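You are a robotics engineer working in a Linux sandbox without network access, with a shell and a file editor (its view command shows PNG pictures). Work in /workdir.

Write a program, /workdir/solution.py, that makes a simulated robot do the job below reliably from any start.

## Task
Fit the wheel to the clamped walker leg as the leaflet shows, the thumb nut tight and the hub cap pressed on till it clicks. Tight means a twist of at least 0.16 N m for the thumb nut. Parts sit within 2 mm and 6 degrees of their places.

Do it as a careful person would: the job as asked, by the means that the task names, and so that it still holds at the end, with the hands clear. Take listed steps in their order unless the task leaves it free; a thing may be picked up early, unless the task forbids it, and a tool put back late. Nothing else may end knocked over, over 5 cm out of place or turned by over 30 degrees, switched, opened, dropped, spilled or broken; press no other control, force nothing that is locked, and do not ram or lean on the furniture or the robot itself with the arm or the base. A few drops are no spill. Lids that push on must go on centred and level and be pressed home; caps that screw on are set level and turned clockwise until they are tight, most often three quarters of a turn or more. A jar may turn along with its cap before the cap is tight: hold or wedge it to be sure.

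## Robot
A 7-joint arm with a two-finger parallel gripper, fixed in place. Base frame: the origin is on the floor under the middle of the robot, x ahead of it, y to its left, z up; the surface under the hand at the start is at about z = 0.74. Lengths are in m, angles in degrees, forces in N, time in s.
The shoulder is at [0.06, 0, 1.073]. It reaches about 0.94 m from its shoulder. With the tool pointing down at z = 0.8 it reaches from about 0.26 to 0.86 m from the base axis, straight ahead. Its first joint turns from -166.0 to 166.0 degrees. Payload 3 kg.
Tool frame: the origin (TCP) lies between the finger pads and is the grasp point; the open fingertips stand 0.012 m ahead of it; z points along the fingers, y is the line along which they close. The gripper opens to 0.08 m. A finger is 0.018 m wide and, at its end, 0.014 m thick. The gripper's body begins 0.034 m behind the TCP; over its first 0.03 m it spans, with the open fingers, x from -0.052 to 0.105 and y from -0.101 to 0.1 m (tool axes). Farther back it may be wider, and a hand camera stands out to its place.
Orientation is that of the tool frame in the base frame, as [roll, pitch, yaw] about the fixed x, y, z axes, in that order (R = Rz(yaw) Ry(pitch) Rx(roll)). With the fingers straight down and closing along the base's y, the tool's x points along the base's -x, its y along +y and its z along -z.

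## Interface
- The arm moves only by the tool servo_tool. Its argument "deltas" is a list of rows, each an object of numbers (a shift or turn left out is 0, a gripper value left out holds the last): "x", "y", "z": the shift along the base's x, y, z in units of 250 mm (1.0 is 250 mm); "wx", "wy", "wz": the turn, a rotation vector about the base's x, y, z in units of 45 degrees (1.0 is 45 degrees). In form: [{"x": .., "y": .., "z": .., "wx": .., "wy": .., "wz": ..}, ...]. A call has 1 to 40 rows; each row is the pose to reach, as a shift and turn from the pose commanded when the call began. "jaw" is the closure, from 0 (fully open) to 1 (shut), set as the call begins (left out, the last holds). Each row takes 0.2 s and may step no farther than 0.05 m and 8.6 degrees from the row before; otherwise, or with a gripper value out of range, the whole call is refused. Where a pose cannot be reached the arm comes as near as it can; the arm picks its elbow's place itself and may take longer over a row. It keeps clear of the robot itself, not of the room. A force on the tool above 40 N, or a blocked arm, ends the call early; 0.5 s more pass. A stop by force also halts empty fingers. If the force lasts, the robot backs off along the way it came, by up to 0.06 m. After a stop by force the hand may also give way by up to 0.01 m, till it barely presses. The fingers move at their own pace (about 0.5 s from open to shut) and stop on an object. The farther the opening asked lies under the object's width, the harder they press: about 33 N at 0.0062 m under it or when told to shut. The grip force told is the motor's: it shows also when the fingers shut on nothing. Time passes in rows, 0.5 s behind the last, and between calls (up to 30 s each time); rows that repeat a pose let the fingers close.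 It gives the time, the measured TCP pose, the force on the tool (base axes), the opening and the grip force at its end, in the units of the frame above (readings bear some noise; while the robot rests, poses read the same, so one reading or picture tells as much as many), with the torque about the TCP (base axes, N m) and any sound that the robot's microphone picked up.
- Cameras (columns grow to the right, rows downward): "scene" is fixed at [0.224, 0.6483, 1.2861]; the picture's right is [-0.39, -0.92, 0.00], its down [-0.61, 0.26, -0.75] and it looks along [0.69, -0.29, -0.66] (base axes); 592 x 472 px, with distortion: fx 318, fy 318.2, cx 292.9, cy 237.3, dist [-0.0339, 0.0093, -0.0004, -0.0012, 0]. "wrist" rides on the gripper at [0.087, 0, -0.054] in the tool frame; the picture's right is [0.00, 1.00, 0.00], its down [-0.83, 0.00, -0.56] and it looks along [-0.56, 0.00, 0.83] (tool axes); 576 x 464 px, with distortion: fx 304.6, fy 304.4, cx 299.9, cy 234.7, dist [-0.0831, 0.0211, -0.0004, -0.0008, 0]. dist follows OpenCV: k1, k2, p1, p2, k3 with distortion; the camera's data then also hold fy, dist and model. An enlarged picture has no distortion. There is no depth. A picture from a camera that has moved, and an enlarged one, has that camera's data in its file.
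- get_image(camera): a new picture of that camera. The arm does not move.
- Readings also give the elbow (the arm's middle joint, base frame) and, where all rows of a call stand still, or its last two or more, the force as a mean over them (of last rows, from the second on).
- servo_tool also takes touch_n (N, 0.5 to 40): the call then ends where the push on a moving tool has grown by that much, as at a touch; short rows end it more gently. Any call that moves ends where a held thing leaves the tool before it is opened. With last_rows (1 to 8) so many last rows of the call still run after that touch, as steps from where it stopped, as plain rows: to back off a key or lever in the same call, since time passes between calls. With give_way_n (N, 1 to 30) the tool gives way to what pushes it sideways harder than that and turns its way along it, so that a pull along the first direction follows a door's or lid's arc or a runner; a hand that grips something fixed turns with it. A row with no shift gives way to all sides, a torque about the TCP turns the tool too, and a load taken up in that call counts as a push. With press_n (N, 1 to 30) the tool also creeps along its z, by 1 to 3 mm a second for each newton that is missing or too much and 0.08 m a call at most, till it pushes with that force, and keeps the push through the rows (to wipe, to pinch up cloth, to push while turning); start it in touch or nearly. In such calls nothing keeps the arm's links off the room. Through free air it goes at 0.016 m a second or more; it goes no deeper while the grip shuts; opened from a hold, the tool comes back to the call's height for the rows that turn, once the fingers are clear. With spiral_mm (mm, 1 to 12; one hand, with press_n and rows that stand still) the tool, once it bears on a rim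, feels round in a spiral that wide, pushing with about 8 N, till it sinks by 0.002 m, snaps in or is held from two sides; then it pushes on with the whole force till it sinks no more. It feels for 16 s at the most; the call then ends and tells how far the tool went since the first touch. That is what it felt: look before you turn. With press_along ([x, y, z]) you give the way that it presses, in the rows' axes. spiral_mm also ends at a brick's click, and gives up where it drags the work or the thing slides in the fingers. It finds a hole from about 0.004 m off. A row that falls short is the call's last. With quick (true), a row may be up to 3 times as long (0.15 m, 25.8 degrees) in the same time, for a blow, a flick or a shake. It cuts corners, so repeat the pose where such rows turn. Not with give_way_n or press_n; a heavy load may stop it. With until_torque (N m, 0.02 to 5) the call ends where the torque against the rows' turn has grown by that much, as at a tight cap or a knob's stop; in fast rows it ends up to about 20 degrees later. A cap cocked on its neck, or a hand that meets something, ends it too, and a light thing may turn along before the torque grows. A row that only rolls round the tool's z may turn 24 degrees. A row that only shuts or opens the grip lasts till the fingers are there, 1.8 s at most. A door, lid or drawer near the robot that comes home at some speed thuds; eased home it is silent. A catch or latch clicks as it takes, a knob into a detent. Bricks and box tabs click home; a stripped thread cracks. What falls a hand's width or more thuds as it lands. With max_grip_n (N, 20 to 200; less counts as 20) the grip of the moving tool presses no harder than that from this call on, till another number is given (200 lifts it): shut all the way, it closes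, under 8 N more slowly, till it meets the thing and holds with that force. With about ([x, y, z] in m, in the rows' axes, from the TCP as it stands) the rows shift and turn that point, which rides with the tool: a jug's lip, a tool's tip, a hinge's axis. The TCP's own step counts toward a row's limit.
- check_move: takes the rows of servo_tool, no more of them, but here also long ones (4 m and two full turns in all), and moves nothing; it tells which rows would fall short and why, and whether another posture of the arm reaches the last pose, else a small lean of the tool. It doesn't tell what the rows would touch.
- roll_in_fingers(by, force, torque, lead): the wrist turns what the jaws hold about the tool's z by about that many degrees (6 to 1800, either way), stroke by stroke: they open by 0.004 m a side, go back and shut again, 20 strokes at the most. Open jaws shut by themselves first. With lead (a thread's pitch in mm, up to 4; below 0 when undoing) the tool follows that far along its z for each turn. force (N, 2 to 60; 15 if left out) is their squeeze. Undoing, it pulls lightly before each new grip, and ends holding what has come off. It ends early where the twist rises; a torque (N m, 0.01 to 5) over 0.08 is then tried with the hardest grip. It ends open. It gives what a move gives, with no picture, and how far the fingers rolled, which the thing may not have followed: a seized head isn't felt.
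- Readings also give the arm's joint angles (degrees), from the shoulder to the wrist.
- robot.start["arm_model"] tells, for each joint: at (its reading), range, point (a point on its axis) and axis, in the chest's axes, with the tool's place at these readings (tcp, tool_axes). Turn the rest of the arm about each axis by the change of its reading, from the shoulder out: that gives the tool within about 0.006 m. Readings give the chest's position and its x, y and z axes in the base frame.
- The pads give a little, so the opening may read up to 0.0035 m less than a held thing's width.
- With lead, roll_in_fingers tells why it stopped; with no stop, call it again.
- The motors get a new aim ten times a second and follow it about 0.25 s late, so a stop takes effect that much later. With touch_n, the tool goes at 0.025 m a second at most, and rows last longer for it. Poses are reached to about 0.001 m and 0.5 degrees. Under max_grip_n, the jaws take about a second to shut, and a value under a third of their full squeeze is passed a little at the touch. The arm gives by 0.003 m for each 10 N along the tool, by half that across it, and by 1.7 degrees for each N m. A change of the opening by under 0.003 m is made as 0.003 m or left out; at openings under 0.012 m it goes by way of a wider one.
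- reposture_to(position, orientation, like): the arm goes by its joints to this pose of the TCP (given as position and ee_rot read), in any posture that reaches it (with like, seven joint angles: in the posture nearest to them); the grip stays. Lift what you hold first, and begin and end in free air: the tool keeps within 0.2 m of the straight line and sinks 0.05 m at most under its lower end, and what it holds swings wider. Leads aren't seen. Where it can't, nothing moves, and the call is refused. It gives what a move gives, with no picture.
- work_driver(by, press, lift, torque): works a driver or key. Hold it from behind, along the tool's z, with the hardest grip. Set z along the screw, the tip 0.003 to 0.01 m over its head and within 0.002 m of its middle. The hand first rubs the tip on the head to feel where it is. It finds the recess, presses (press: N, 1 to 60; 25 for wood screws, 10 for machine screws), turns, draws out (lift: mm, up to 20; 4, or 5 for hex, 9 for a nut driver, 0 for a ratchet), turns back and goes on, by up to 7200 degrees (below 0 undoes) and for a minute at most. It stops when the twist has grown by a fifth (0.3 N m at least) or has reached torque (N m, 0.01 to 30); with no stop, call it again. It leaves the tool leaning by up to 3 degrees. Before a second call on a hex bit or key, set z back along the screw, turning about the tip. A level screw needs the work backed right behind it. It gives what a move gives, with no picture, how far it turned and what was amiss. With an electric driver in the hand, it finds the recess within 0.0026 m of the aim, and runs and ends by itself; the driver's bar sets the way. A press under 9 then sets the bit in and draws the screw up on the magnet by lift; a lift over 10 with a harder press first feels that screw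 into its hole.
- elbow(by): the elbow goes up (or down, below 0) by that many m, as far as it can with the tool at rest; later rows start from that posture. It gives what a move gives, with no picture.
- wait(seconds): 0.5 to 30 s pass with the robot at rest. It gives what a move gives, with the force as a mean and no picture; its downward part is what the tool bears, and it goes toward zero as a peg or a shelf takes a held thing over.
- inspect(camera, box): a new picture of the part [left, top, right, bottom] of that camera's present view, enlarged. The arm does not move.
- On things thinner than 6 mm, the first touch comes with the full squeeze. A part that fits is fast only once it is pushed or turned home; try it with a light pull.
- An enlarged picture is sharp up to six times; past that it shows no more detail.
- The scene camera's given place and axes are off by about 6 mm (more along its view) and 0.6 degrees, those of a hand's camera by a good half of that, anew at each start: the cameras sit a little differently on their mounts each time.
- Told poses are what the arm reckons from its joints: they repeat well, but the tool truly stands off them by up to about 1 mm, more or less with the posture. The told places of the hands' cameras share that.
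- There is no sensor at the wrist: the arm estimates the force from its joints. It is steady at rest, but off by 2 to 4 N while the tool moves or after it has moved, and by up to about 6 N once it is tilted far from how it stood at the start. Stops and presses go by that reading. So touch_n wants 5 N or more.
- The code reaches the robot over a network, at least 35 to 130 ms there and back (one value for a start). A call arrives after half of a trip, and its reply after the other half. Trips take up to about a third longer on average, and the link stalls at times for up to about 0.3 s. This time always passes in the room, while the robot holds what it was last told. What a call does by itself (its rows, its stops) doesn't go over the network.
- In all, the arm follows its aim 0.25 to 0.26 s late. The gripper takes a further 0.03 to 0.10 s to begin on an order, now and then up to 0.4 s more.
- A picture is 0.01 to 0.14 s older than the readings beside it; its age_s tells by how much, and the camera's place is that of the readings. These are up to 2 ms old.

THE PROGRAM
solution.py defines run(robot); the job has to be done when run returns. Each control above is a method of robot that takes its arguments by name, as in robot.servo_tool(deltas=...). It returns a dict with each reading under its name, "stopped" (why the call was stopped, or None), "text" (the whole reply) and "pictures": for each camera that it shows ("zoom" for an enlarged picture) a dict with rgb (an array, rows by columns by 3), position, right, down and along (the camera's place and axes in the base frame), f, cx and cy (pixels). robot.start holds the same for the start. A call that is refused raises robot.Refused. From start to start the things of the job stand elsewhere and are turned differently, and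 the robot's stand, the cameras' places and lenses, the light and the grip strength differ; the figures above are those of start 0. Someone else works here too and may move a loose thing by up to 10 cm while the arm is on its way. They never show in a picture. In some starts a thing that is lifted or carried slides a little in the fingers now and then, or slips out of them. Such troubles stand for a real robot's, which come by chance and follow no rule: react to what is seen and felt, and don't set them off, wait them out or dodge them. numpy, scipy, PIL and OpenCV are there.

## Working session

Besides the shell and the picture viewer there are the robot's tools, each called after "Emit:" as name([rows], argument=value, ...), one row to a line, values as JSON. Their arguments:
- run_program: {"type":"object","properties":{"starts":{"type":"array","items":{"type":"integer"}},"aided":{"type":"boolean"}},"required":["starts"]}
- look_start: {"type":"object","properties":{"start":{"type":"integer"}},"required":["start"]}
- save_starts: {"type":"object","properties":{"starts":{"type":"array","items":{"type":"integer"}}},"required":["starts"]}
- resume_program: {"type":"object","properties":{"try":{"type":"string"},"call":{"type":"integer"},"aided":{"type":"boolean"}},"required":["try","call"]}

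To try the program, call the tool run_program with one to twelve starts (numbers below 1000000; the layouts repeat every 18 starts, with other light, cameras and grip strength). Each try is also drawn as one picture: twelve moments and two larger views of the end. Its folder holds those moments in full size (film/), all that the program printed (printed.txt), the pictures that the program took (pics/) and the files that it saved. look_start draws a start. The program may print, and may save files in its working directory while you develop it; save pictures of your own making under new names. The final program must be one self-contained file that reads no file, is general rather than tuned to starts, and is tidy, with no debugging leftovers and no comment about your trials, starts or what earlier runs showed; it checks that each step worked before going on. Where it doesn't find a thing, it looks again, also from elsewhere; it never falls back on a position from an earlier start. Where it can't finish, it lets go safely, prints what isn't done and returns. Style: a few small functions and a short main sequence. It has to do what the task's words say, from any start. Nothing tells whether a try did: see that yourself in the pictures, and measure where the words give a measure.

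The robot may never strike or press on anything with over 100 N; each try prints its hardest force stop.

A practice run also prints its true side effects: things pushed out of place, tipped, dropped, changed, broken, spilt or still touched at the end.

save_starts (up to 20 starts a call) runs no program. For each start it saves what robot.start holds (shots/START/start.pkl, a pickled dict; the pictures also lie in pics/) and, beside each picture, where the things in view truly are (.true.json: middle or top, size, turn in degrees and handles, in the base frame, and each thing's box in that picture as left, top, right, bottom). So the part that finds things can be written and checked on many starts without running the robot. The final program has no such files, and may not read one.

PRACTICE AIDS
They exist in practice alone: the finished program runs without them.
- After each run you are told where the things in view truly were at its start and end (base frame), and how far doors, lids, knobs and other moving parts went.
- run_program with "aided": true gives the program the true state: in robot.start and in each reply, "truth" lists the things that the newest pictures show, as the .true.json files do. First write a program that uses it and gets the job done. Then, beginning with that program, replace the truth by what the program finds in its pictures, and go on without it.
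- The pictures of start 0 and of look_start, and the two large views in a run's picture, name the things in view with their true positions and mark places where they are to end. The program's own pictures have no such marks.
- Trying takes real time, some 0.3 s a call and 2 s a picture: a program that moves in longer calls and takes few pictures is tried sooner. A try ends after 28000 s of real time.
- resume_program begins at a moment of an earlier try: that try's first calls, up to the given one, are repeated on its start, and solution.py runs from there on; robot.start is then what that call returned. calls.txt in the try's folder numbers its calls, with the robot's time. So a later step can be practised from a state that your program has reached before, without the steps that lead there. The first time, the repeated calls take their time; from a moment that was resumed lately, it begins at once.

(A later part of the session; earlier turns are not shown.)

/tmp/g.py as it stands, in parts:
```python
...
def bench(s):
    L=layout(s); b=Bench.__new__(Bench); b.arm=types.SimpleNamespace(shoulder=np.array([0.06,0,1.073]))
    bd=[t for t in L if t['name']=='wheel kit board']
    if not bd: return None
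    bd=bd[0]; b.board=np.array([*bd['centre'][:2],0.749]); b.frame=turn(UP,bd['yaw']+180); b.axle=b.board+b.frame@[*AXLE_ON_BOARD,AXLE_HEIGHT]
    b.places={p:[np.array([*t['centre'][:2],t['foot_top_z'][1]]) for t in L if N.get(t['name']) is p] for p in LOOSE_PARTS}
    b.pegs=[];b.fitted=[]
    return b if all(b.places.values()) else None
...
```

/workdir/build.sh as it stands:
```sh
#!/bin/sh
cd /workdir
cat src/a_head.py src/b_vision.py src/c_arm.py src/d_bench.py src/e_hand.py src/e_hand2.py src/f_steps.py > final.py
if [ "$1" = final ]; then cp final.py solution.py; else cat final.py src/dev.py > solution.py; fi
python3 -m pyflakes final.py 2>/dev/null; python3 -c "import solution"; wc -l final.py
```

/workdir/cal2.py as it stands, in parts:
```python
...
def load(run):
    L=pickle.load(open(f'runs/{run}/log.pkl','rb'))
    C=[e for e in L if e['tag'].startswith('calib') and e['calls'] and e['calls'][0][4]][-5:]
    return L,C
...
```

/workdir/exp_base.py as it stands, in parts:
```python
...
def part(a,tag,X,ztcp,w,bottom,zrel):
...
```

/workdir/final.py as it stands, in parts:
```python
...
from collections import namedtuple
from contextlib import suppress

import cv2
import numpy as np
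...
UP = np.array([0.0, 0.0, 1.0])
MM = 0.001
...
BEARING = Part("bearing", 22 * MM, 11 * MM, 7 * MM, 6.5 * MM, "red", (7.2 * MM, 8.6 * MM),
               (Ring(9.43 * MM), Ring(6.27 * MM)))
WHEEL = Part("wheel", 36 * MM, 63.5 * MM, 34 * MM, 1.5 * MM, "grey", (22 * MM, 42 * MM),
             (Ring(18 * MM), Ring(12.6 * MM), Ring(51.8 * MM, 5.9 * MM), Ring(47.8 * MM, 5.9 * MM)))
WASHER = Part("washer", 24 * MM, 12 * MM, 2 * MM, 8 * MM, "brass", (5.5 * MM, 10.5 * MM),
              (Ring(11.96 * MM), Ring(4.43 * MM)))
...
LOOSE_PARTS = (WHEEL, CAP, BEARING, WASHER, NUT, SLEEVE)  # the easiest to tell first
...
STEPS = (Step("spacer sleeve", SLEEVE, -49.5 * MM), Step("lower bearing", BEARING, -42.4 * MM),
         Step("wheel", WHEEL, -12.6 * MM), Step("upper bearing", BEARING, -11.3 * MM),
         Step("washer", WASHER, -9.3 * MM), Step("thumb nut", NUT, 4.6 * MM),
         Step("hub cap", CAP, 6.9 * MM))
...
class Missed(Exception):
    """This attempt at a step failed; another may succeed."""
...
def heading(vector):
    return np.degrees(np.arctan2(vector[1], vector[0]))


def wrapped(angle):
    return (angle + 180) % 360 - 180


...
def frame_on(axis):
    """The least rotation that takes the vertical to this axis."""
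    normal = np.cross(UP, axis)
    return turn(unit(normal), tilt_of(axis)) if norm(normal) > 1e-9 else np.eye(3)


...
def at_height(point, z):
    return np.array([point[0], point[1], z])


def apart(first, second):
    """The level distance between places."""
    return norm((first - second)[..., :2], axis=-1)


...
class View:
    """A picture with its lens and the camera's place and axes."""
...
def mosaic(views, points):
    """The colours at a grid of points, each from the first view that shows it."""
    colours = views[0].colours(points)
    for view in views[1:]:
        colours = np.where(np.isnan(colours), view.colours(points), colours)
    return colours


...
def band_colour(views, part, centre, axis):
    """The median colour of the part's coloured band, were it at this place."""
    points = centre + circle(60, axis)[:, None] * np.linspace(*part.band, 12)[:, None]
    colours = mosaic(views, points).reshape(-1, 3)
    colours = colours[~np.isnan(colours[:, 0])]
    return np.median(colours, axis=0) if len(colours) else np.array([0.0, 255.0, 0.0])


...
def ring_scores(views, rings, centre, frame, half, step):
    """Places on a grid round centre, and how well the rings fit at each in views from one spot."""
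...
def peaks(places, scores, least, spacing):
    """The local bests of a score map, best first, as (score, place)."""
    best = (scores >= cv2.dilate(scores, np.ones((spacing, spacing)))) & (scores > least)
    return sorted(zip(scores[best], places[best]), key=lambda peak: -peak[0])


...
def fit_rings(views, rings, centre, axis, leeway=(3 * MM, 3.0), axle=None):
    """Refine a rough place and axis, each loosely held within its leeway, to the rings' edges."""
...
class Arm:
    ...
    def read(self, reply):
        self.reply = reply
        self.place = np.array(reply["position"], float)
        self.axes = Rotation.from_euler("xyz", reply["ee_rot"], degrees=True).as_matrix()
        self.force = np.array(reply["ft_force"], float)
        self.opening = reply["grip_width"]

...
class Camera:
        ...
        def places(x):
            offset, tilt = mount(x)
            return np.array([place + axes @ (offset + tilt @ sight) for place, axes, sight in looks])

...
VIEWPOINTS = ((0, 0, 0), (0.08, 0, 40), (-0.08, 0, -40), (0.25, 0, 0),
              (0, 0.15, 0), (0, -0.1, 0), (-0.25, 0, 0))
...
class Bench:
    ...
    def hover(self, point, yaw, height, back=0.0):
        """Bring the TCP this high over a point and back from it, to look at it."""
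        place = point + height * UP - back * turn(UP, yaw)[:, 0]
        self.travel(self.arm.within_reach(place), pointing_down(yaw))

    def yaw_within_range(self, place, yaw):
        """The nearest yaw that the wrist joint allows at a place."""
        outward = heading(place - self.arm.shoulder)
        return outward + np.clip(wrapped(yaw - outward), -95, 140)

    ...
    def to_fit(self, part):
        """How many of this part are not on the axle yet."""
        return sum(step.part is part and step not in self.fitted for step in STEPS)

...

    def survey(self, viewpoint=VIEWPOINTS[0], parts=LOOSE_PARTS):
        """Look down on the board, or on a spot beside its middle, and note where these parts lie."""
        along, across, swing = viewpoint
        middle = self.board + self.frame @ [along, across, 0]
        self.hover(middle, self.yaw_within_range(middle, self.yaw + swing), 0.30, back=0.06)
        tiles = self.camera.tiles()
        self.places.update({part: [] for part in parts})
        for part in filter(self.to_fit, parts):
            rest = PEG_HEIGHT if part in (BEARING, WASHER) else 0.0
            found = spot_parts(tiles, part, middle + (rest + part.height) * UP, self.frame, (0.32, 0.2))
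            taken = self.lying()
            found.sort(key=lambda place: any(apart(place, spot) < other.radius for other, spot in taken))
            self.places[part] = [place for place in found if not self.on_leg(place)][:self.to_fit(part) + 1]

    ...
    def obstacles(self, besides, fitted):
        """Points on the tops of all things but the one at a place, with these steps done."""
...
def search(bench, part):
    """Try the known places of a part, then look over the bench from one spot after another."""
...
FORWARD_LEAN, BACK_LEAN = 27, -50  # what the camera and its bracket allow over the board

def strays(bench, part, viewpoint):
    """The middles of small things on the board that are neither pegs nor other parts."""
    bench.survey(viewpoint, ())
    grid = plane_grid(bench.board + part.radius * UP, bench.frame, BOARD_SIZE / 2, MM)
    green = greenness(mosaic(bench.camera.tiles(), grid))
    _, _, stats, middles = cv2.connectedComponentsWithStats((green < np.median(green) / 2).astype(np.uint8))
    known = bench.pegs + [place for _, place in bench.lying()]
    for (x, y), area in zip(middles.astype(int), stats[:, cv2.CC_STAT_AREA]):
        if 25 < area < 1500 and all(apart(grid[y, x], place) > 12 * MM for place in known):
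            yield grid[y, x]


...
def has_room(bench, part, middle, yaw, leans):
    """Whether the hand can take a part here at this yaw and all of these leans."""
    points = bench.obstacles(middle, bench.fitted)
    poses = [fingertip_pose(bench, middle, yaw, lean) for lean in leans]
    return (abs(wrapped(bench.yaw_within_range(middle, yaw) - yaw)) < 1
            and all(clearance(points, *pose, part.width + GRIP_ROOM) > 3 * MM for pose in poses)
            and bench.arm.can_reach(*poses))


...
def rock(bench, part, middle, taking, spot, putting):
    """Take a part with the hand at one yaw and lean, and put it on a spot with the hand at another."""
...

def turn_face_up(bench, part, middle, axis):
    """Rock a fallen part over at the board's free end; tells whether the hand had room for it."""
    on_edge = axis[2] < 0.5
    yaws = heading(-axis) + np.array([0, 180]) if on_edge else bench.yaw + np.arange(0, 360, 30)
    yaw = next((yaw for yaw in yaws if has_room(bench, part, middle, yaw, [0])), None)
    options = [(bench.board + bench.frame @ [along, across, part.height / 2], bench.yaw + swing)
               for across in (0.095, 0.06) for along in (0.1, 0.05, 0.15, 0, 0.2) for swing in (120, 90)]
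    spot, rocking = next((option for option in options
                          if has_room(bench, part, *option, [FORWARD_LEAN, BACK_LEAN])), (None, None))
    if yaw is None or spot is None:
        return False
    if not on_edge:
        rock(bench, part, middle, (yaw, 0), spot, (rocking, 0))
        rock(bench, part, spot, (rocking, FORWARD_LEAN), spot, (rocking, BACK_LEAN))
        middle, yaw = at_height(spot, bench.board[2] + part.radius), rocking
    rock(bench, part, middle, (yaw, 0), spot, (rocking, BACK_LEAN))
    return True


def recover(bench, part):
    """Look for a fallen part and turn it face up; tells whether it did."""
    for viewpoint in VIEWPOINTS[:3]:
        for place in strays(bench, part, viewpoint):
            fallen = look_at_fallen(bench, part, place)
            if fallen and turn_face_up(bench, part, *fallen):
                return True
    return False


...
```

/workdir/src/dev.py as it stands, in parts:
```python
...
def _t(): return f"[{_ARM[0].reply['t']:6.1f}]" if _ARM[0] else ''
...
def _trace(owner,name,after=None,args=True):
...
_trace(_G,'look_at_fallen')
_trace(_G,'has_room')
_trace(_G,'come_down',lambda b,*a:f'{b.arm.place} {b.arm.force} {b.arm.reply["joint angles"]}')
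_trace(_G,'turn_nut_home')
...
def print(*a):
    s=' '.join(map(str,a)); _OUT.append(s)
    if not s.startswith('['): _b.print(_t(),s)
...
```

Emit:
run_program(starts=[5003])

```text
start 5003: the program ran to its end; ended at 39 s after 135 calls; force stops 0; side effects: none; picture: runs/046_start5003/film.png
truly, at the start (base frame, m): spacer sleeve middle [0.443, 0.497, 0.756], turned 7.0 degrees; wheel bearing middle [0.405, 0.27, 0.759], turned -90.0 degrees; walker wheel middle [0.386, 0.632, 0.766], turned -19.0 degrees; wheel bearing middle [0.48, 0.27, 0.759], turned -90.0 degrees; brass washer middle [0.405, 0.345, 0.758], turned -90.0 degrees; thumb nut middle [0.383, 0.466, 0.755], turned 164.0 degrees; hub cap middle [0.465, 0.444, 0.757], turned 89.0 degrees
truly, at the end (base frame, m): wheel bearing middle [0.405, 0.27, 0.759], turned -90.0 degrees; walker wheel middle [0.386, 0.632, 0.766], turned -19.0 degrees; wheel bearing middle [0.48, 0.27, 0.759], turned -90.0 degrees; thumb nut middle [0.383, 0.466, 0.755], turned 164.0 degrees; hub cap middle [0.465, 0.444, 0.757], turned 89.0 degrees; timer battery middle [0.71, 0.037, 0.769], turned -90.0 degrees; timer battery middle [0.71, 0.083, 0.769], turned -90.0 degrees; day cup middle [0.63, 0.025, 0.755], turned -90.0 degrees; day cup middle [0.63, 0.097, 0.755], turned -90.0 degrees; battery block middle [0.71, 0.06, 0.749], turned -90.0 degrees; day cup middle [0.56, 0.076, 0.755], turned -90.0 degrees; day cup middle [0.63, -0.047, 0.755], turned -90.0 degrees; day cup middle [0.703, -0.05, 0.755], turned -90.0 degrees; day cup middle [0.56, 0.003, 0.755], turned -90.0 degrees; day cup middle [0.56, -0.07, 0.755], turned -90.0 degrees; pill organizer base middle [0.647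, -0.215, 0.762], turned -90.0 degrees
swings (120, 90, 60, -60, -90, -120, 180)  along -0.05 0 0.05 0.1 0.15; c=no clearance r=no reach
(0.53, 0.42, 90) +cccc +c+rr cc+rr cccc+ c+++r rcrrr ccccr
(0.43, 0.57, 90) +cccc +crrr ccrrr ccccr crrrr rcrrr ccccr
(0.672, -0.148, 45) +cccc +c+++ cc++r cccc+ c++++ +crrr ccccr
(0.467, 0.424, 135) +cccc +c+++ cc+++ cccc+ c++++ +c+++ cccc+
(0.58, 0.47, 90) +cccc +crrr ccrrr cccc+ c+rrr rcrrr ccccr
(0.63, 0.42, 90) +cccc +crrr ccrrr cccc+ c++rr rcrrr ccccr
(0.664, 0.055, 45) +cccc +c+rr cc+rr cccc+ c++rr rcrrr cccc+
[  37.0] pictures 0 cpu 4.9 wall 43
```

```bash
cd /workdir; python3 - <<'EOF'
p='src/d_bench.py'; s=open(p).read()
old=s[s.index("    def survey("):s.index("        self.places.update(")]
new='''    def overview(self, viewpoint):
        """Look down on the board, or on a spot beside its middle; gives that spot and the views."""
        along, across, swing = viewpoint
        middle = self.board + self.frame @ [along, across, 0]
        self.hover(middle, self.yaw_within_range(middle, self.yaw + swing), 0.30, back=0.06)
        return middle, self.camera.tiles()

    def survey(self, viewpoint=VIEWPOINTS[0], parts=LOOSE_PARTS):
        """Note where these parts lie."""
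        middle, tiles = self.overview(viewpoint)
'''
s=s.replace(old,new); open(p,'w').write(s)
p='src/e_hand2.py'; s=open(p).read()
s=s.replace("def strays(bench, part, viewpoint):","def strays(bench, part, views):").replace("    bench.survey(viewpoint, ())\n","").replace("mosaic(bench.camera.tiles(), grid)","mosaic(views, grid)")
s=s.replace("strays(bench, part, viewpoint):","strays(bench, part, bench.overview(viewpoint)[1]):")
i=s.index("def turn_face_up"); j=s.index("def recover")
s=s[:i]+'''def rocking_place(bench, part, leans):
    """A spot and a yaw with room for these leans, the wrist along the board; or None."""
    for swing, across, along in product((120, 90, -90), (0.095, 0.115, 0.06), np.arange(-0.06, 0.16, 0.025)):
        spot = bench.board + bench.frame @ [along, across, part.height / 2]
        if has_room(bench, part, spot, bench.yaw + swing, leans):
            return spot, bench.yaw + swing
    return None


def turn_face_up(bench, part, middle, axis):
    """Rock a fallen part over; tells whether the hand had room for it."""
    on_edge = axis[2] < 0.5
    yaws = heading(-axis) + np.array([0, 180]) if on_edge else bench.yaw + np.arange(0, 360, 30)
    yaw = next((yaw for yaw in yaws if has_room(bench, part, middle, yaw, [0])), None)
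    place = rocking_place(bench, part, [0, BACK_LEAN] if on_edge else [FORWARD_LEAN, 0, BACK_LEAN])
    if yaw is None or place is None:
        return False
    spot, rocking = place
    if not on_edge:
        rock(bench, part, middle, (yaw, 0), spot, (rocking, 0))
        rock(bench, part, spot, (rocking, FORWARD_LEAN), spot, (rocking, BACK_LEAN))
        middle, yaw = at_height(spot, bench.board[2] + part.radius), rocking
    rock(bench, part, middle, (yaw, 0), spot, (rocking, BACK_LEAN))
    return True


'''+s[j:]
s=s.replace('''    return (abs(wrapped(bench.yaw_within_range(middle, yaw) - yaw)) < 1
            and all(clearance''','''    return (abs(wrapped(bench.yaw_within_range(middle, yaw) - yaw)) < 1
            and all(clearance''')
open(p,'w').write(s)
p='src/a_head.py'; s=open(p).read()
s=s.replace("from contextlib import suppress\n","from contextlib import suppress\nfrom itertools import product\n"); open(p,'w').write(s)
p='src/dev.py'; s=open(p).read()
s=s.replace("_trace(_G,'has_room')","_trace(_G,'rocking_place')\n_trace(_G,'turn_face_up')").replace("_trace(_G,'come_down',lambda b,*a:f'{b.arm.place} {b.arm.force} {b.arm.reply[\"joint angles\"]}')","_trace(_G,'come_down',lambda b,*a:f'{b.arm.place} {b.arm.force} {b.arm.reply[\"joint angles\"]}',args=False)")
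open(p,'w').write(s)
open('src/topple.py','w').write('''
# ---- development: stand each part on its edge once, to exercise the recovery
_pick0=pick; _DONE=set(); _RNG=np.random.default_rng()
def pick(bench, part):
    if part in _DONE or part in (WHEEL,WASHER) or (part is BEARING and bench.to_fit(part)>1) or not any(s.part is part for s in STEPS[len(bench.fitted):len(bench.fitted)+1]): return _pick0(bench, part)
    _DONE.add(part)
    seen,grasp=search(bench,part); middle=seen.centre-part.height/2*UP
    place=rocking_place(bench,part,[29,0,-53])
    if place is None or grasp.lean:
        _b.print('NO ROOM to topple',part.name); bench.places[part].insert(0,seen.centre); return _pick0(bench,part)
    spot,yaw=place
    if part is BEARING: bench.pegs.append(seen.centre)
    bench.places[part]=[]
    rock(bench,part,middle,(grasp.yaw,0),spot,(yaw,0))
    rock(bench,part,spot,(yaw,29),spot,(yaw,-53))
    middle=at_height(spot,bench.board[2]+part.radius)
    for _ in range(50):
        to=bench.board+bench.frame@[_RNG.uniform(-0.15,0.2),_RNG.uniform(-0.01,0.12),part.radius]; y2=_RNG.uniform(-180,180)
        if apart(to,bench.axle)>0.1 and cKDTree(bench.obstacles(spot,bench.fitted)[:,:2]).query(to[:2])[0]>0.03 and has_room(bench,part,to,y2,[0]): break
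    rock(bench,part,middle,(yaw,0),to,(y2,0))
    _b.print(_t(),'TOPPLED',part.name,np.round(to,3),round(y2))
    raise Missed('toppled')
''')
EOF
./build.sh; awk 'length>110' final.py; cat src/topple.py >> solution.py
```

```text
1219 final.py
```

Emit:
run_program(starts=[0,1,7,15])

```text
start 0: the program ran to its end; ended at 1054 s after 725 calls; force stops 0; side effects: none; picture: runs/047_start0/film.png
truly, at the start (base frame, m): spacer sleeve middle [0.529, 0.388, 0.756], turned 49.0 degrees; wheel bearing middle [0.455, 0.22, 0.759], turned -90.0 degrees; walker wheel middle [0.522, 0.63, 0.766], turned -5.0 degrees; wheel bearing middle [0.53, 0.22, 0.759], turned -90.0 degrees; brass washer middle [0.455, 0.295, 0.758], turned -90.0 degrees; thumb nut middle [0.518, 0.502, 0.755], turned 47.0 degrees; hub cap middle [0.525, 0.32, 0.757], turned -90.0 degrees; clamped walker leg middle [0.615, 0.333, 0.806], turned -90.0 degrees; wheel kit board middle [0.53, 0.42, 0.75], turned -90.0 degrees; day cup middle [0.61, 0.026, 0.755], turned -90.0 degrees
truly, at the end (base frame, m): walker wheel middle [0.616, 0.44, 0.834], turned -5.0 degrees; brass washer middle [0.615, 0.44, 0.854], turned -90.0 degrees; thumb nut middle [0.44, 0.493, 0.762], turned 116.0 degrees; hub cap middle [0.525, 0.32, 0.757], turned -90.0 degrees; wheel kit board middle [0.53, 0.42, 0.75], turned -90.0 degrees; clamped walker leg middle [0.615, 0.333, 0.806], turned -90.0 degrees; day cup middle [0.61, 0.026, 0.755], turned -90.0 degrees
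[ 151.8] TOPPLED spacer sleeve [0.479 0.406 0.759] 147
[ 151.8] Another attempt is needed: toppled.
[ 262.8] Another attempt is needed: the spacer sleeve had fallen over and was turned.
[ 496.3] TOPPLED bearing [0.518 0.619 0.761] 52
[ 496.3] Another attempt is needed: toppled.
[ 660.1] Another attempt is needed: the bearing had fallen over and was turned.
[ 839.0] TOPPLED thumb nut [0.439 0.492 0.763] 26
[ 839.0] Another attempt is needed: toppled.
[1051.5] Stopped: the thumb nut is not to be found where the hand can take it. Not fitted: thumb nut, hub cap.
[1054.4] pictures 276 cpu 229.4 wall 774

start 1: the program ran to its end; ended at 624 s after 436 calls; force stops 0; side effects: none; picture: runs/047_start1/film.png
truly, at the start (base frame, m): spacer sleeve middle [0.332, 0.473, 0.756], turned -135.0 degrees; wheel bearing middle [0.355, 0.27, 0.759], turned -90.0 degrees; walker wheel middle [0.394, 0.659, 0.766], turned 139.0 degrees; wheel bearing middle [0.43, 0.27, 0.759], turned -90.0 degrees; brass washer middle [0.355, 0.345, 0.758], turned -90.0 degrees; thumb nut middle [0.4, 0.452, 0.755], turned 137.0 degrees; hub cap middle [0.425, 0.37, 0.757], turned -90.0 degrees
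truly, at the end (base frame, m): walker wheel middle [0.515, 0.49, 0.834], turned 139.0 degrees; brass washer middle [0.355, 0.345, 0.758], turned -90.0 degrees; thumb nut middle [0.4, 0.452, 0.755], turned 137.0 degrees; hub cap middle [0.425, 0.37, 0.757], turned -90.0 degrees; clamped walker leg middle [0.515, 0.383, 0.806], turned -90.0 degrees; wheel kit board middle [0.43, 0.47, 0.75], turned -90.0 degrees
[ 157.1] TOPPLED spacer sleeve [0.317 0.57  0.758] 13
[ 157.1] Another attempt is needed: toppled.
[ 264.0] Another attempt is needed: the spacer sleeve had fallen over and was turned.
[ 472.4] TOPPLED bearing [0.348 0.609 0.76 ] 107
[ 472.4] Another attempt is needed: toppled.
[ 622.1] Stopped: the bearing is not to be found where the hand can take it. Not fitted: upper bearing, washer, thumb nut, hub cap.
[ 624.0] pictures 177 cpu 145.5 wall 513

start 7: the program ran to its end; ended at 400 s after 247 calls; force stops 0; side effects: none; picture: runs/047_start7/film.png
truly, at the start (base frame, m): spacer sleeve middle [0.489, 0.441, 0.756], turned -110.0 degrees; wheel bearing middle [0.405, 0.22, 0.759], turned -90.0 degrees; walker wheel middle [0.415, 0.565, 0.766], turned -34.0 degrees; wheel bearing middle [0.48, 0.22, 0.759], turned -90.0 degrees; brass washer middle [0.405, 0.295, 0.758], turned -90.0 degrees; thumb nut middle [0.411, 0.342, 0.755], turned -177.0 degrees; hub cap middle [0.487, 0.335, 0.757], turned -56.0 degrees; clamped walker leg middle [0.565, 0.333, 0.806], turned -90.0 degrees; wheel kit board middle [0.48, 0.42, 0.75], turned -90.0 degrees
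truly, at the end (base frame, m): spacer sleeve middle [0.377, 0.366, 0.758], turned 29.0 degrees; wheel bearing middle [0.405, 0.22, 0.759], turned -90.0 degrees; walker wheel middle [0.415, 0.565, 0.766], turned -34.0 degrees; wheel bearing middle [0.48, 0.22, 0.759], turned -90.0 degrees; brass washer middle [0.405, 0.295, 0.758], turned -90.0 degrees; thumb nut middle [0.413, 0.393, 0.755], turned -178.0 degrees; hub cap middle [0.487, 0.335, 0.757], turned -56.0 degrees; wheel kit board middle [0.48, 0.42, 0.75], turned -90.0 degrees
[ 134.8] Another attempt is needed: the spacer sleeve is not in the fingers.
[ 395.6] Stopped: the spacer sleeve is not to be found where the hand can take it. Not fitted: spacer sleeve, lower bearing, wheel, upper bearing, washer, thumb nut, hub cap.
[ 400.0] pictures 119 cpu 157.3 wall 390

start 15: the program ran to its end; ended at 754 s after 497 calls; force stops 0; side effects: none; picture: runs/047_start15/film.png
truly, at the start (base frame, m): spacer sleeve middle [0.53, 0.406, 0.756], turned 19.0 degrees; wheel bearing middle [0.555, 0.22, 0.759], turned -90.0 degrees; walker wheel middle [0.525, 0.626, 0.766], turned -163.0 degrees; wheel bearing middle [0.63, 0.22, 0.759], turned -90.0 degrees; brass washer middle [0.555, 0.295, 0.758], turned -90.0 degrees; thumb nut middle [0.621, 0.427, 0.755], turned -167.0 degrees; hub cap middle [0.629, 0.488, 0.757], turned 141.0 degrees; day cup middle [0.71, -0.047, 0.755], turned -90.0 degrees; day cup middle [0.71, -0.12, 0.755], turned -90.0 degrees; day cup middle [0.71, 0.026, 0.755], turned -90.0 degrees; day cup middle [0.78, -0.097, 0.755], turned -90.0 degrees; day cup middle [0.78, -0.025, 0.755], turned -90.0 degrees; day cup middle [0.78, 0.047, 0.755], turned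 -90.0 degrees
truly, at the end (base frame, m): wheel bearing middle [0.715, 0.44, 0.849], turned -43.0 degrees; walker wheel middle [0.716, 0.44, 0.834], turned -163.0 degrees; brass washer middle [0.715, 0.441, 0.854], turned -90.0 degrees; thumb nut middle [0.537, 0.369, 0.762], turned 8.0 degrees; hub cap middle [0.582, 0.5, 0.757], turned 145.0 degrees; wheel kit board middle [0.63, 0.42, 0.75], turned -90.0 degrees; clamped walker leg middle [0.715, 0.333, 0.806], turned -90.0 degrees
[ 116.2] Another attempt is needed: the spacer sleeve is not in the fingers.
[ 154.0] Another attempt is needed: the spacer sleeve is not in the fingers.
[ 381.1] Another attempt is needed: the bearing is not in the fingers.
[ 416.4] Another attempt is needed: the bearing is not in the fingers.
[ 582.6] TOPPLED thumb nut [0.537 0.367 0.763] 99
[ 582.6] Another attempt is needed: toppled.
[ 750.5] Stopped: the thumb nut is not to be found where the hand can take it. Not fitted: thumb nut, hub cap.
[ 754.0] pictures 168 cpu 153.8 wall 563
```

```bash
cd /workdir; for s in 0 1 7 15; do echo "== $s"; grep -v "NOT SEEN\|^ \[\|survey\|plan_grasp\|look_closely\|measure_hold\|height_on\|thread_on\|push_home" runs/047_start$s/trace.txt | grep -B1 -A0 "look_at_fallen\|turn_face\|rocking_place\|Another" | grep -v "^--" | cut -c1-150 | tail -24; done
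```

```text
== 0
[ 628.1]    seen S([0.5182 0.6173 0.7589] tilt 89.6 q0.78) pic 163
[ 628.1] look_at_fallen  bearing [0.5186 0.6206 0.7609] -> [0.5187 0.6201 0.7609] [-0.6213 -0.7835  0.0075] 
[ 628.1] rocking_place  bearing [0, -50] -> [0.4326 0.3626 0.7534] 120.0000 
[ 655.6] come_down  -> None [0.4309 0.3662 0.7641] [-1.2 -2.5  0.5] [49.4, 41.6, 8.5, 110.3, -52.6, 70.1, -24.8]
[ 660.1] turn_face_up  bearing [0.5187 0.6201 0.7609] [-0.6213 -0.7835  0.0075] -> True 
Another attempt is needed: the bearing had fallen over and was turned.
[ 754.1]    seen S([0.615  0.4408 0.856 ] tilt 0.7 q0.72) pic 178
[ 759.6] rocking_place  thumb nut [29, 0, -53] -> [0.4326 0.3626 0.7564] 120.0000 
[ 835.5] come_down  -> None [0.4386 0.4932 0.7685] [-1.4 -1.1 -0.8] [40.0, 40.8, 12.3, 108.9, -15.1, 31.8, 36.8]
Another attempt is needed: toppled.
[ 916.6]    ! out of reach, approached as far as the arm can: row 7 (row 7: joint 7 at its end (1 is at the shoulder) [0.375  0.5572 0.923 ] [-0.5 -1.
[ 916.6] look_at_fallen  thumb nut [0.4406 0.4966 0.7634] -> None 
[ 941.1]    ! out of reach, approached as far as the arm can: row 5 (row 5: joint 7 at its end (1 is at the shoulder) [0.5079 0.5365 0.9242] [ 0.4 -1.
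[ 941.1] look_at_fallen  thumb nut [0.5576 0.4716 0.7634] -> None 
[ 946.2]    ! out of reach, approached as far as the arm can: row 1 (row 1: joint 7 at its end (1 is at the shoulder) [0.508  0.5365 0.9244] [ 0.5 -1.
[ 961.4] look_at_fallen  thumb nut [0.4636 0.6896 0.7634] -> None 
[ 984.7]    ! out of reach, approached as far as the arm can: row 7 (row 7: joint 7 at its end (1 is at the shoulder) [0.3792 0.5522 0.9225] [-0.9 -1.
[ 984.7] look_at_fallen  thumb nut [0.4446 0.4906 0.7634] -> None 
[ 990.8]    ! out of reach, approached as far as the arm can: row 1 (row 1: joint 7 at its end (1 is at the shoulder) [0.3794 0.5522 0.9227] [-1.2 -1.
[1006.2] look_at_fallen  thumb nut [0.4176 0.3586 0.7634] -> None 
[1030.7]    ! out of reach, approached as far as the arm can: row 7 (row 7: joint 7 at its end (1 is at the shoulder) [0.3792 0.5573 0.9231] [ 0.  -2.
[1030.7] look_at_fallen  thumb nut [0.4456 0.4956 0.7634] -> None 
[1036.5]    ! out of reach, approached as far as the arm can: row 1 (row 1: joint 7 at its end (1 is at the shoulder) [0.3789 0.5559 0.923 ] [-0.1 -1.
[1051.5] look_at_fallen  thumb nut [0.4276 0.2206 0.7634] -> None 
== 1
[  59.8] find_axle  -> None [0.515  0.4902 0.8638]
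[  79.8] rocking_place  spacer sleeve [29, 0, -53] -> [0.333  0.4043 0.7558] 120.0000 
[ 153.7] come_down  -> None [0.3165 0.5707 0.7627] [0.5 2.  1. ] [89.8, 44.8, -24.2, 106.8, 30.0, 34.6, 33.8]
Another attempt is needed: toppled.
[ 230.7]    seen S([0.3141 0.5699 0.7552] tilt 90.3 q0.54) pic 77
[ 230.7] look_at_fallen  spacer sleeve [0.319  0.5723 0.7583] -> [0.3184 0.5716 0.7583] [-0.9711 -0.2387 -0.0059] 
[ 230.7] rocking_place  spacer sleeve [0, -50] -> [0.333  0.4043 0.7558] 120.0000 
[ 259.3] come_down  -> None [0.331  0.4086 0.7641] [-1.3  2.7  2. ] [86.3, 42.0, -18.1, 113.0, -27.7, 64.2, -30.5]
[ 264.0] turn_face_up  spacer sleeve [0.3184 0.5716 0.7583] [-0.9711 -0.2387 -0.0059] -> True 
Another attempt is needed: the spacer sleeve had fallen over and was turned.
[ 389.2]    seen S([0.5156 0.49   0.851 ] tilt 0.3 q0.51) pic 94
[ 396.1] rocking_place  bearing [29, 0, -53] -> [0.333  0.4043 0.7523] 120.0000 
[ 469.4] come_down  -> None [0.3473 0.6093 0.7652] [1.6 0.8 1.6] [73.7, 47.7, -9.9, 95.4, 12.3, 37.9, -49.4]
Another attempt is needed: toppled.
[ 592.4] look_at_fallen  bearing [0.347  0.6113 0.7598] -> None 
[ 617.3] look_at_fallen  bearing [0.347  0.6103 0.7598] -> None 
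== 7
[  56.2] find_axle  -> None [0.5652 0.4399 0.8638]
[  75.3] rocking_place  spacer sleeve [29, 0, -53] -> [0.3781 0.3643 0.7558] 119.5659 
[ 133.2]    ! stopped in row 2: the held thing left the tool [0.3794 0.3649 0.7788] [-0.7  0.7  2.5] 0.0
Another attempt is needed: the spacer sleeve is not in the fingers.
[ 229.3]    seen S([0.3742 0.3714 0.7558] tilt 90.4 q0.44) pic 80
[ 229.3] look_at_fallen  spacer sleeve [0.3771 0.3663 0.7583] -> [0.3763 0.3669 0.7583] [-0.5085  0.861  -0.0063] 
[ 229.3] rocking_place  spacer sleeve [0, -50] -> None 
[ 229.3] turn_face_up  spacer sleeve [0.3763 0.3669 0.7583] [-0.5085  0.861  -0.0063] -> False 
[ 239.6]    ! out of reach, approached as far as the arm can: row 1 (row 1: joint 2, 7 at its end (1 is at the shoulder) [0.3123 0.4382 0.929 ] [-1.  
[ 256.9] look_at_fallen  spacer sleeve [0.4719 0.3456 0.7583] -> None 
[ 272.8]    seen S([0.3798 0.3613 0.7564] tilt 89.7 q0.58) pic 93
[ 272.8] look_at_fallen  spacer sleeve [0.3781 0.3643 0.7583] -> [0.3777 0.3664 0.7583] [ 0.484  -0.8751  0.0055] 
[ 272.8] rocking_place  spacer sleeve [0, -50] -> [0.3581 0.3645 0.7558] 119.5659 
[ 272.8] turn_face_up  spacer sleeve [0.3777 0.3664 0.7583] [ 0.484  -0.8751  0.0055] -> False 
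[ 300.0] look_at_fallen  spacer sleeve [0.3301 0.3647 0.7583] -> None 
[ 326.9]    ! out of reach, approached as far as the arm can: row 5 (row 5: joint 7 at its end (1 is at the shoulder) [0.4645 0.4729 0.9178] [-0.3  0.
[ 326.9] look_at_fallen  spacer sleeve [0.5193 0.3972 0.7583] -> None 
[ 334.5]    ! out of reach, approached as far as the arm can: row 1 (row 1: joint 7 at its end (1 is at the shoulder) [0.4642 0.4714 0.9181] [-0.3  0.
[ 351.4] look_at_fallen  spacer sleeve [0.3961 0.2332 0.7583] -> None 
[ 367.7]    seen S([0.3799 0.3611 0.7563] tilt 90.4 q0.51) pic 114
[ 367.7] look_at_fallen  spacer sleeve [0.3771 0.3653 0.7583] -> [0.3777 0.3661 0.7583] [ 0.501  -0.8654 -0.0071] 
[ 367.7] rocking_place  spacer sleeve [0, -50] -> [0.3581 0.3645 0.7558] 119.5659 
[ 367.7] turn_face_up  spacer sleeve [0.3777 0.3661 0.7583] [ 0.501  -0.8654 -0.0071] -> False 
[ 395.6] look_at_fallen  spacer sleeve [0.3535 0.5585 0.7583] -> None 
== 15
[ 115.0]    ! heard: thud | stopped in row 3: the held thing left the tool [0.5378 0.3649 0.8278] [ 1.  -0.1  0.3] 0.0008
Another attempt is needed: the spacer sleeve is not in the fingers.
[ 152.7]    ! stopped in row 4: the held thing left the tool [0.5409 0.3592 0.8609] [ 1.  -1.7 -0.1] 0.0
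Another attempt is needed: the spacer sleeve is not in the fingers.
[ 329.6]    seen S([0.7154 0.4404 0.8511] tilt 0.1 q0.52) pic 53
[ 336.9] rocking_place  bearing [29, 0, -53] -> [0.5175 0.3649 0.7526] 120.0000 
[ 379.9]    ! stopped in row 10: the held thing left the tool [0.5121 0.3737 0.772 ] [-2.5  1.5 -2.7] 0.0101
Another attempt is needed: the bearing is not in the fingers.
[ 415.1]    ! stopped in row 6: the held thing left the tool [0.5202 0.351  0.9043] [ 0.9 -0.4 -0.5] 0.0
Another attempt is needed: the bearing is not in the fingers.
[ 504.4]    seen S([0.7153 0.4409 0.8541] tilt 1.3 q0.66) pic 78
[ 509.7] rocking_place  thumb nut [29, 0, -53] -> [0.5375 0.3649 0.7556] 120.0000 
[ 579.5] come_down  -> None [0.5371 0.3672 0.7676] [ 2.  -0.6  0.5] [27.7, 38.2, 9.3, 113.7, -11.6, 28.8, -53.0]
Another attempt is needed: toppled.
[ 662.3]    ! out of reach, approached as far as the arm can: row 5 (row 5: joint 7 at its end (1 is at the shoulder) [0.4869 0.4457 0.9225] [ 1.8 -0.
[ 662.3] look_at_fallen  thumb nut [0.5355 0.3679 0.7626] -> None 
[ 685.3]    ! out of reach, approached as far as the arm can: row 1 (row 1: joint 7 at its end (1 is at the shoulder) [0.6825 0.4549 0.9227] [ 0.9 -1.
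[ 685.3] look_at_fallen  thumb nut [0.7145 0.3989 0.7626] -> None 
[ 706.6]    ! out of reach, approached as far as the arm can: row 5 (row 5: joint 7 at its end (1 is at the shoulder) [0.4957 0.4388 0.9226] [ 2.  -1.
[ 706.6] look_at_fallen  thumb nut [0.5435 0.3599 0.7626] -> None 
[ 729.7]    ! out of reach, approached as far as the arm can: row 1 (row 1: joint 7 at its end (1 is at the shoulder) [0.6648 0.4794 0.9226] [ 0.6 -0.
[ 729.7] look_at_fallen  thumb nut [0.7615 0.4749 0.7626] -> None 
[ 750.5]    ! out of reach, approached as far as the arm can: row 5 (row 5: joint 7 at its end (1 is at the shoulder) [0.4961 0.4398 0.9226] [ 0.6 -0.
[ 750.5] look_at_fallen  thumb nut [0.5435 0.3599 0.7626] -> None 
```

```bash
cd /workdir; python3 - <<'EOF'
import pickle
for s,part in ((0,'thumb nut'),(15,'thumb nut'),(1,'bearing')):
    L=pickle.load(open(f'runs/047_start{s}/log.pkl','rb'))
    print(s,[i for i,l in enumerate(L) if l['tag']=='look_at_fallen:'+part][:8])
EOF
```

```text
0 [236, 237, 238, 239, 246, 247, 248, 249]
15 [136, 137, 138, 139, 146, 147, 148, 149]
1 [157, 158, 159, 160, 167, 168, 169, 170]
```

```bash
cd /workdir; cat pics.py; python3 pics.py 047_start0 4 236 237 238 239; cp /tmp/m.png /tmp/a.png; python3 pics.py 047_start15 4 136 137 138 139; cp /tmp/m.png /tmp/b.png; python3 pics.py 047_start1 4 157 158 159 160; python3 -c "
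import cv2,numpy as np
m=np.vstack([cv2.imread(f'/tmp/{n}.png') for n in 'abm']); cv2.imwrite('/tmp/m.png',cv2.resize(m,None,fx=.7,fy=.7,interpolation=cv2.INTER_AREA))"
```

```text
import sys,pickle,cv2,numpy as np
L=pickle.load(open(f'runs/{sys.argv[1]}/log.pkl','rb'))
ims=[]
for i in map(int,sys.argv[3:]):
    im=cv2.imdecode(L[i]['pic']['rgb'],1)[...,::-1].copy()
    cv2.putText(im,f"{i} {L[i]['tag']}",(5,18),0,.55,(0,255,255),1); ims.append(cv2.resize(im,(480,387)))
c=int(sys.argv[2])
while len(ims)%c: ims.append(ims[0]*0)
cv2.imwrite('/tmp/m.png',np.vstack([np.hstack(ims[i:i+c]) for i in range(0,len(ims),c)]))
```

View /tmp/m.png

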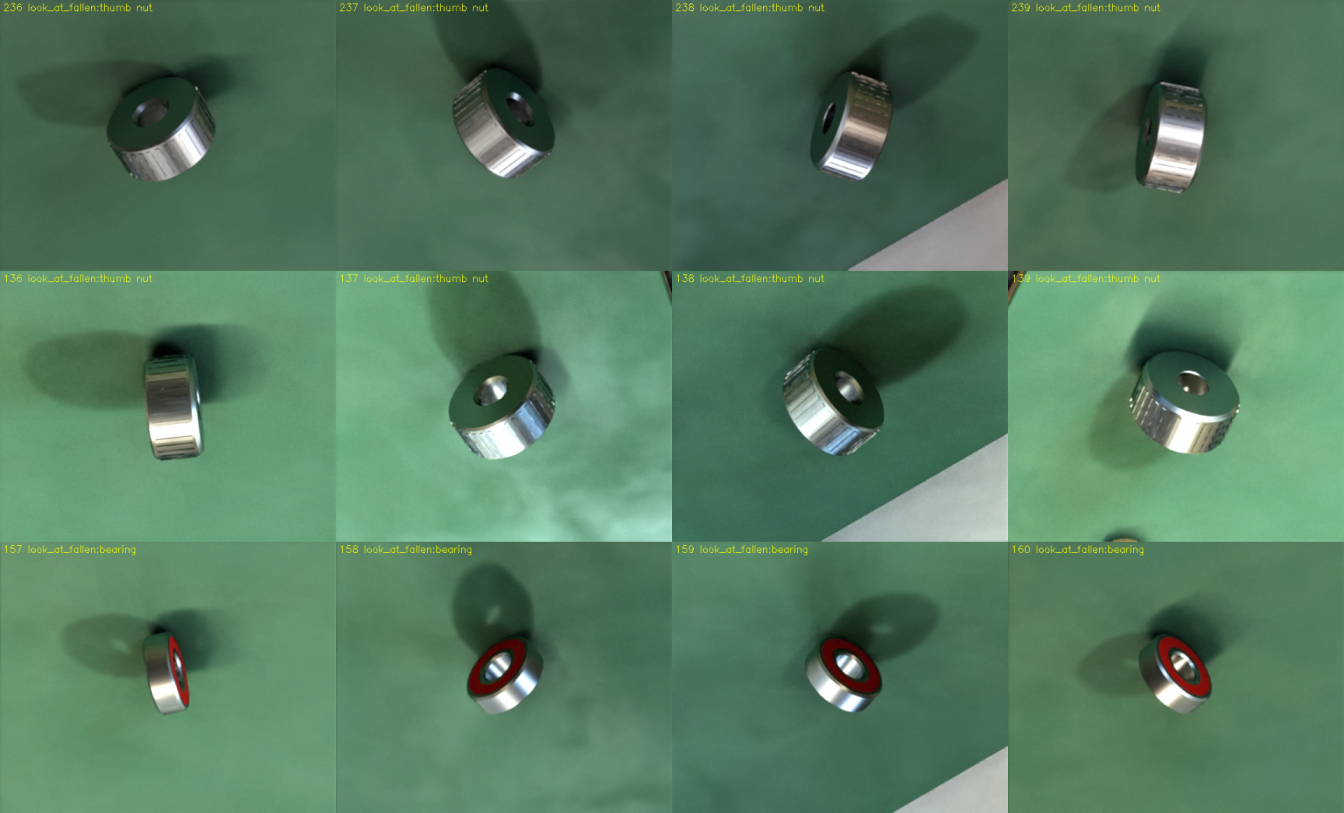

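```bash
cd /workdir; cat > edge1.py <<'EOF'
import pickle,sys,numpy as np,cv2
import final
from final import *
from multiprocessing import Pool
np.set_printoptions(precision=4,suppress=True,linewidth=200)
P={p.name:p for p in LOOSE_PARTS}
def load(l):
    pic=dict(l['pic']); pic['rgb']=cv2.imdecode(pic['rgb'],1); return View(pic,l['place'],l['axes'])
def best(view,part,guesses,half):
    step = np.clip(part.radius / 45, 0.25 * MM, 0.5 * MM); rough=[]
    for centre, axis in guesses:
        found = peaks(*ring_scores([view], part.rings, centre, frame_on(axis), half, step), 0.15, 9)
        rough += [(score, place, axis) for score, place in found[:2]]
    rough.sort(key=lambda guess: -guess[0])
    fits=[(fit_rings([view], part.rings, place, axis),sc) for sc, place, axis in rough[:3]]
    return max(fits,key=lambda f:f[0].quality,default=None)
def job(a):
    s,i,l=a; v=load(l); name,guesses,half,_,res=l['calls'][0]; part=P[name]
    r=best(v,part,guesses,half)
    if r is None: return f'{s} {i} {name} none'
    f,sc=r
    return f'{s} {i} {name} at {np.round(guesses[0][0][:2],3)} q{f.quality:.2f} sc{sc:.2f} dz {(f.centre[2]-guesses[0][0][2])*1000:.1f} axz {f.axis[2]:.2f} head {heading(f.axis):.0f} col {band_colour([v],part,f.centre,f.axis).round()}'
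if __name__=='__main__':
    J=[]
    for s in (0,1,7,15):
        L=pickle.load(open(f'runs/047_start{s}/log.pkl','rb'))
        J+=[(s,i,l) for i,l in enumerate(L) if l['tag'].startswith('look_at_fallen') and l['calls']]
    cv2.setNumThreads(1)
    with Pool(4) as p: R=p.map(job,J)
    import re
    for r in R:
        m=re.search(r'q(\d\.\d+)',r)
        if m and float(m.group(1))>0.27: print(r)
    print(len(R))
EOF
time python3 edge1.py
```

```text
0 77 spacer sleeve at [0.477 0.408] q0.41 sc0.50 dz -3.4 axz -0.01 head 148 col [3. 5. 5.]
0 163 bearing at [0.519 0.621] q0.78 sc0.90 dz -2.0 axz 0.01 head -128 col [59.  3.  2.]
0 236 thumb nut at [0.441 0.497] q0.33 sc0.41 dz -8.8 axz 0.03 head -156 col [29. 51. 36.]
0 237 thumb nut at [0.441 0.497] q0.39 sc0.43 dz -13.9 axz -0.02 head -150 col [22. 45. 32.]
0 239 thumb nut at [0.441 0.497] q0.36 sc0.34 dz -7.8 axz -0.02 head 116 col [48. 61. 50.]
0 248 thumb nut at [0.558 0.472] q0.31 sc0.27 dz 15.9 axz 0.01 head -71 col [137. 132.  93.]
0 249 thumb nut at [0.558 0.472] q0.35 sc0.16 dz 11.9 axz -0.03 head 147 col [26. 46. 39.]
0 254 thumb nut at [0.445 0.491] q0.29 sc0.46 dz -8.1 axz 0.01 head -156 col [31. 52. 36.]
0 255 thumb nut at [0.445 0.491] q0.28 sc0.29 dz 6.9 axz -0.01 head -85 col [ 84. 103.  90.]
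0 257 thumb nut at [0.445 0.491] q0.28 sc0.33 dz -13.1 axz 0.02 head 112 col [ 96. 100. 101.]
0 268 thumb nut at [0.446 0.496] q0.33 sc0.27 dz 3.3 axz -0.04 head -161 col [175. 172. 163.]
0 269 thumb nut at [0.446 0.496] q0.31 sc0.27 dz 3.7 axz -0.02 head -147 col [156. 154. 152.]
0 270 thumb nut at [0.446 0.496] q0.33 sc0.35 dz 8.9 axz -0.03 head -50 col [107. 103. 100.]
0 271 thumb nut at [0.446 0.496] q0.31 sc0.36 dz -15.4 axz 0.01 head 120 col [46. 59. 47.]
1 77 spacer sleeve at [0.319 0.572] q0.54 sc0.55 dz -3.1 axz -0.01 head -166 col [3. 3. 3.]
1 157 bearing at [0.347 0.611] q0.28 sc0.25 dz 2.0 axz -0.02 head 151 col [ 94. 130.  93.]
1 158 bearing at [0.347 0.611] q0.50 sc0.80 dz -3.0 axz 0.02 head -73 col [79.  4.  3.]
1 159 bearing at [0.347 0.611] q0.37 sc0.94 dz -2.3 axz 0.03 head -71 col [72.  4.  4.]
1 160 bearing at [0.347 0.611] q0.35 sc0.94 dz -4.1 axz 0.02 head 106 col [126.  14.  11.]
1 168 bearing at [0.347 0.61 ] q0.48 sc0.85 dz -2.6 axz 0.02 head -73 col [82.  5.  3.]
1 169 bearing at [0.347 0.61 ] q0.36 sc0.94 dz -2.4 axz 0.03 head -72 col [64.  3.  3.]
1 170 bearing at [0.347 0.61 ] q0.33 sc0.92 dz -6.9 axz 0.05 head 108 col [136.  16.  13.]
7 77 spacer sleeve at [0.377 0.366] q0.32 sc0.27 dz -13.9 axz 0.01 head 174 col [6. 6. 5.]
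7 78 spacer sleeve at [0.377 0.366] q0.31 sc0.33 dz -9.7 axz 0.00 head -72 col [8. 7. 4.]
7 79 spacer sleeve at [0.377 0.366] q0.43 sc0.33 dz -6.6 axz -0.04 head -60 col [4. 3. 2.]
7 80 spacer sleeve at [0.377 0.366] q0.44 sc0.38 dz -2.5 axz -0.01 head 121 col [3. 3. 2.]
7 87 spacer sleeve at [0.472 0.346] q0.33 sc0.32 dz 7.9 axz -0.00 head 164 col [210.  53.  37.]
7 88 spacer sleeve at [0.472 0.346] q0.28 sc0.23 dz 11.7 axz 0.01 head -155 col [211.  48.  34.]
7 89 spacer sleeve at [0.472 0.346] q0.31 sc0.16 dz -5.3 axz -0.00 head 4 col [132.   8.   4.]
7 90 spacer sleeve at [0.472 0.346] q0.36 sc0.40 dz 6.9 axz -0.00 head 98 col [201.  61.  45.]
7 91 spacer sleeve at [0.378 0.364] q0.33 sc0.21 dz 1.8 axz 0.01 head -136 col [53. 45. 37.]
7 92 spacer sleeve at [0.378 0.364] q0.37 sc0.34 dz 4.8 axz -0.00 head -62 col [18. 14. 11.]
7 93 spacer sleeve at [0.378 0.364] q0.58 sc0.44 dz -1.9 axz 0.01 head -61 col [3. 3. 2.]
7 94 spacer sleeve at [0.33  0.365] q0.35 sc0.18 dz 5.8 axz 0.01 head -164 col [ 83. 113.  76.]
7 97 spacer sleeve at [0.33  0.365] q0.32 sc0.16 dz 8.4 axz 0.02 head -177 col [ 73. 102.  69.]
7 104 spacer sleeve at [0.519 0.397] q0.30 sc0.20 dz -7.0 axz 0.02 head 162 col [ 80. 105.  73.]
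7 105 spacer sleeve at [0.519 0.397] q0.30 sc0.16 dz -7.3 axz 0.01 head -158 col [74. 97. 67.]
7 106 spacer sleeve at [0.519 0.397] q0.31 sc0.19 dz -18.2 axz 0.01 head -27 col [10. 20. 32.]
7 107 spacer sleeve at [0.519 0.397] q0.37 sc0.21 dz 21.4 axz 0.02 head 130 col [59. 66. 76.]
7 108 spacer sleeve at [0.396 0.233] q0.33 sc0.17 dz 2.5 axz 0.00 head 131 col [20. 20.  8.]
7 109 spacer sleeve at [0.396 0.233] q0.30 sc0.35 dz 15.2 axz 0.00 head -91 col [57. 30. 19.]
7 110 spacer sleeve at [0.396 0.233] q0.40 sc0.41 dz -14.0 axz 0.04 head -23 col [156.  19.   9.]
7 111 spacer sleeve at [0.396 0.233] q0.44 sc0.57 dz 19.3 axz 0.01 head 119 col [235.  55.  38.]
7 112 spacer sleeve at [0.377 0.365] q0.37 sc0.22 dz -15.9 axz -0.01 head -162 col [5. 5. 3.]
7 113 spacer sleeve at [0.377 0.365] q0.34 sc0.23 dz 17.7 axz 0.00 head -62 col [67. 62. 49.]
7 114 spacer sleeve at [0.377 0.365] q0.51 sc0.38 dz -2.0 axz -0.01 head -60 col [3. 3. 2.]
7 115 spacer sleeve at [0.354 0.559] q0.37 sc0.18 dz -7.8 axz 0.01 head -170 col [3. 3. 2.]
7 116 spacer sleeve at [0.354 0.559] q0.35 sc0.17 dz -4.0 axz 0.02 head -87 col [55. 77. 54.]
7 117 spacer sleeve at [0.354 0.559] q0.33 sc0.22 dz -16.0 axz 0.00 head 8 col [91. 85. 74.]
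7 118 spacer sleeve at [0.354 0.559] q0.34 sc0.21 dz -6.9 axz -0.01 head -173 col [3. 4. 3.]
15 136 thumb nut at [0.535 0.368] q0.31 sc0.34 dz -6.0 axz -0.03 head -174 col [58. 75. 58.]
15 137 thumb nut at [0.535 0.368] q0.33 sc0.44 dz -8.4 axz 0.02 head -92 col [42. 75. 49.]
15 138 thumb nut at [0.535 0.368] q0.42 sc0.48 dz -4.4 axz -0.01 head -76 col [16. 34. 19.]
15 139 thumb nut at [0.535 0.368] q0.54 sc0.53 dz -2.6 axz -0.03 head 98 col [52. 90. 69.]
15 146 thumb nut at [0.714 0.399] q0.34 sc0.17 dz -5.8 axz 0.04 head 137 col [ 8. 12. 13.]
15 147 thumb nut at [0.714 0.399] q0.29 sc0.17 dz 6.8 axz -0.02 head -159 col [11. 15. 16.]
15 148 thumb nut at [0.714 0.399] q0.29 sc0.23 dz 3.9 axz -0.02 head -23 col [121. 128. 117.]
15 149 thumb nut at [0.714 0.399] q0.33 sc0.19 dz 3.3 axz 0.04 head 106 col [207. 229. 231.]
15 151 thumb nut at [0.543 0.36 ] q0.30 sc0.33 dz 4.6 axz -0.02 head -143 col [ 96. 119.  97.]
15 152 thumb nut at [0.543 0.36 ] q0.42 sc0.51 dz 0.5 axz 0.01 head -79 col [12. 27. 15.]
15 153 thumb nut at [0.543 0.36 ] q0.31 sc0.29 dz 14.2 axz 0.00 head 171 col [ 94. 144. 107.]
15 160 thumb nut at [0.761 0.475] q0.31 sc0.22 dz -7.3 axz -0.01 head 164 col [37. 50. 51.]
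15 161 thumb nut at [0.761 0.475] q0.37 sc0.22 dz -12.6 axz -0.00 head -61 col [36. 57. 87.]
15 162 thumb nut at [0.761 0.475] q0.31 sc0.18 dz -4.0 axz -0.01 head -56 col [ 75. 122. 101.]
15 163 thumb nut at [0.761 0.475] q0.29 sc0.20 dz -1.2 axz 0.01 head 83 col [44. 80. 85.]
15 164 thumb nut at [0.543 0.36 ] q0.32 sc0.32 dz 6.0 axz 0.03 head -159 col [ 77. 106.  75.]
15 165 thumb nut at [0.543 0.36 ] q0.35 sc0.35 dz 1.6 axz 0.02 head -158 col [ 81. 106.  76.]
15 166 thumb nut at [0.543 0.36 ] q0.48 sc0.43 dz 7.6 axz 0.03 head -82 col [11. 27. 15.]
15 167 thumb nut at [0.543 0.36 ] q0.37 sc0.32 dz 9.6 axz -0.01 head 169 col [ 92. 140. 104.]
89
real	2m2.487s
user	4m0.482s
sys	0m1.149s
```

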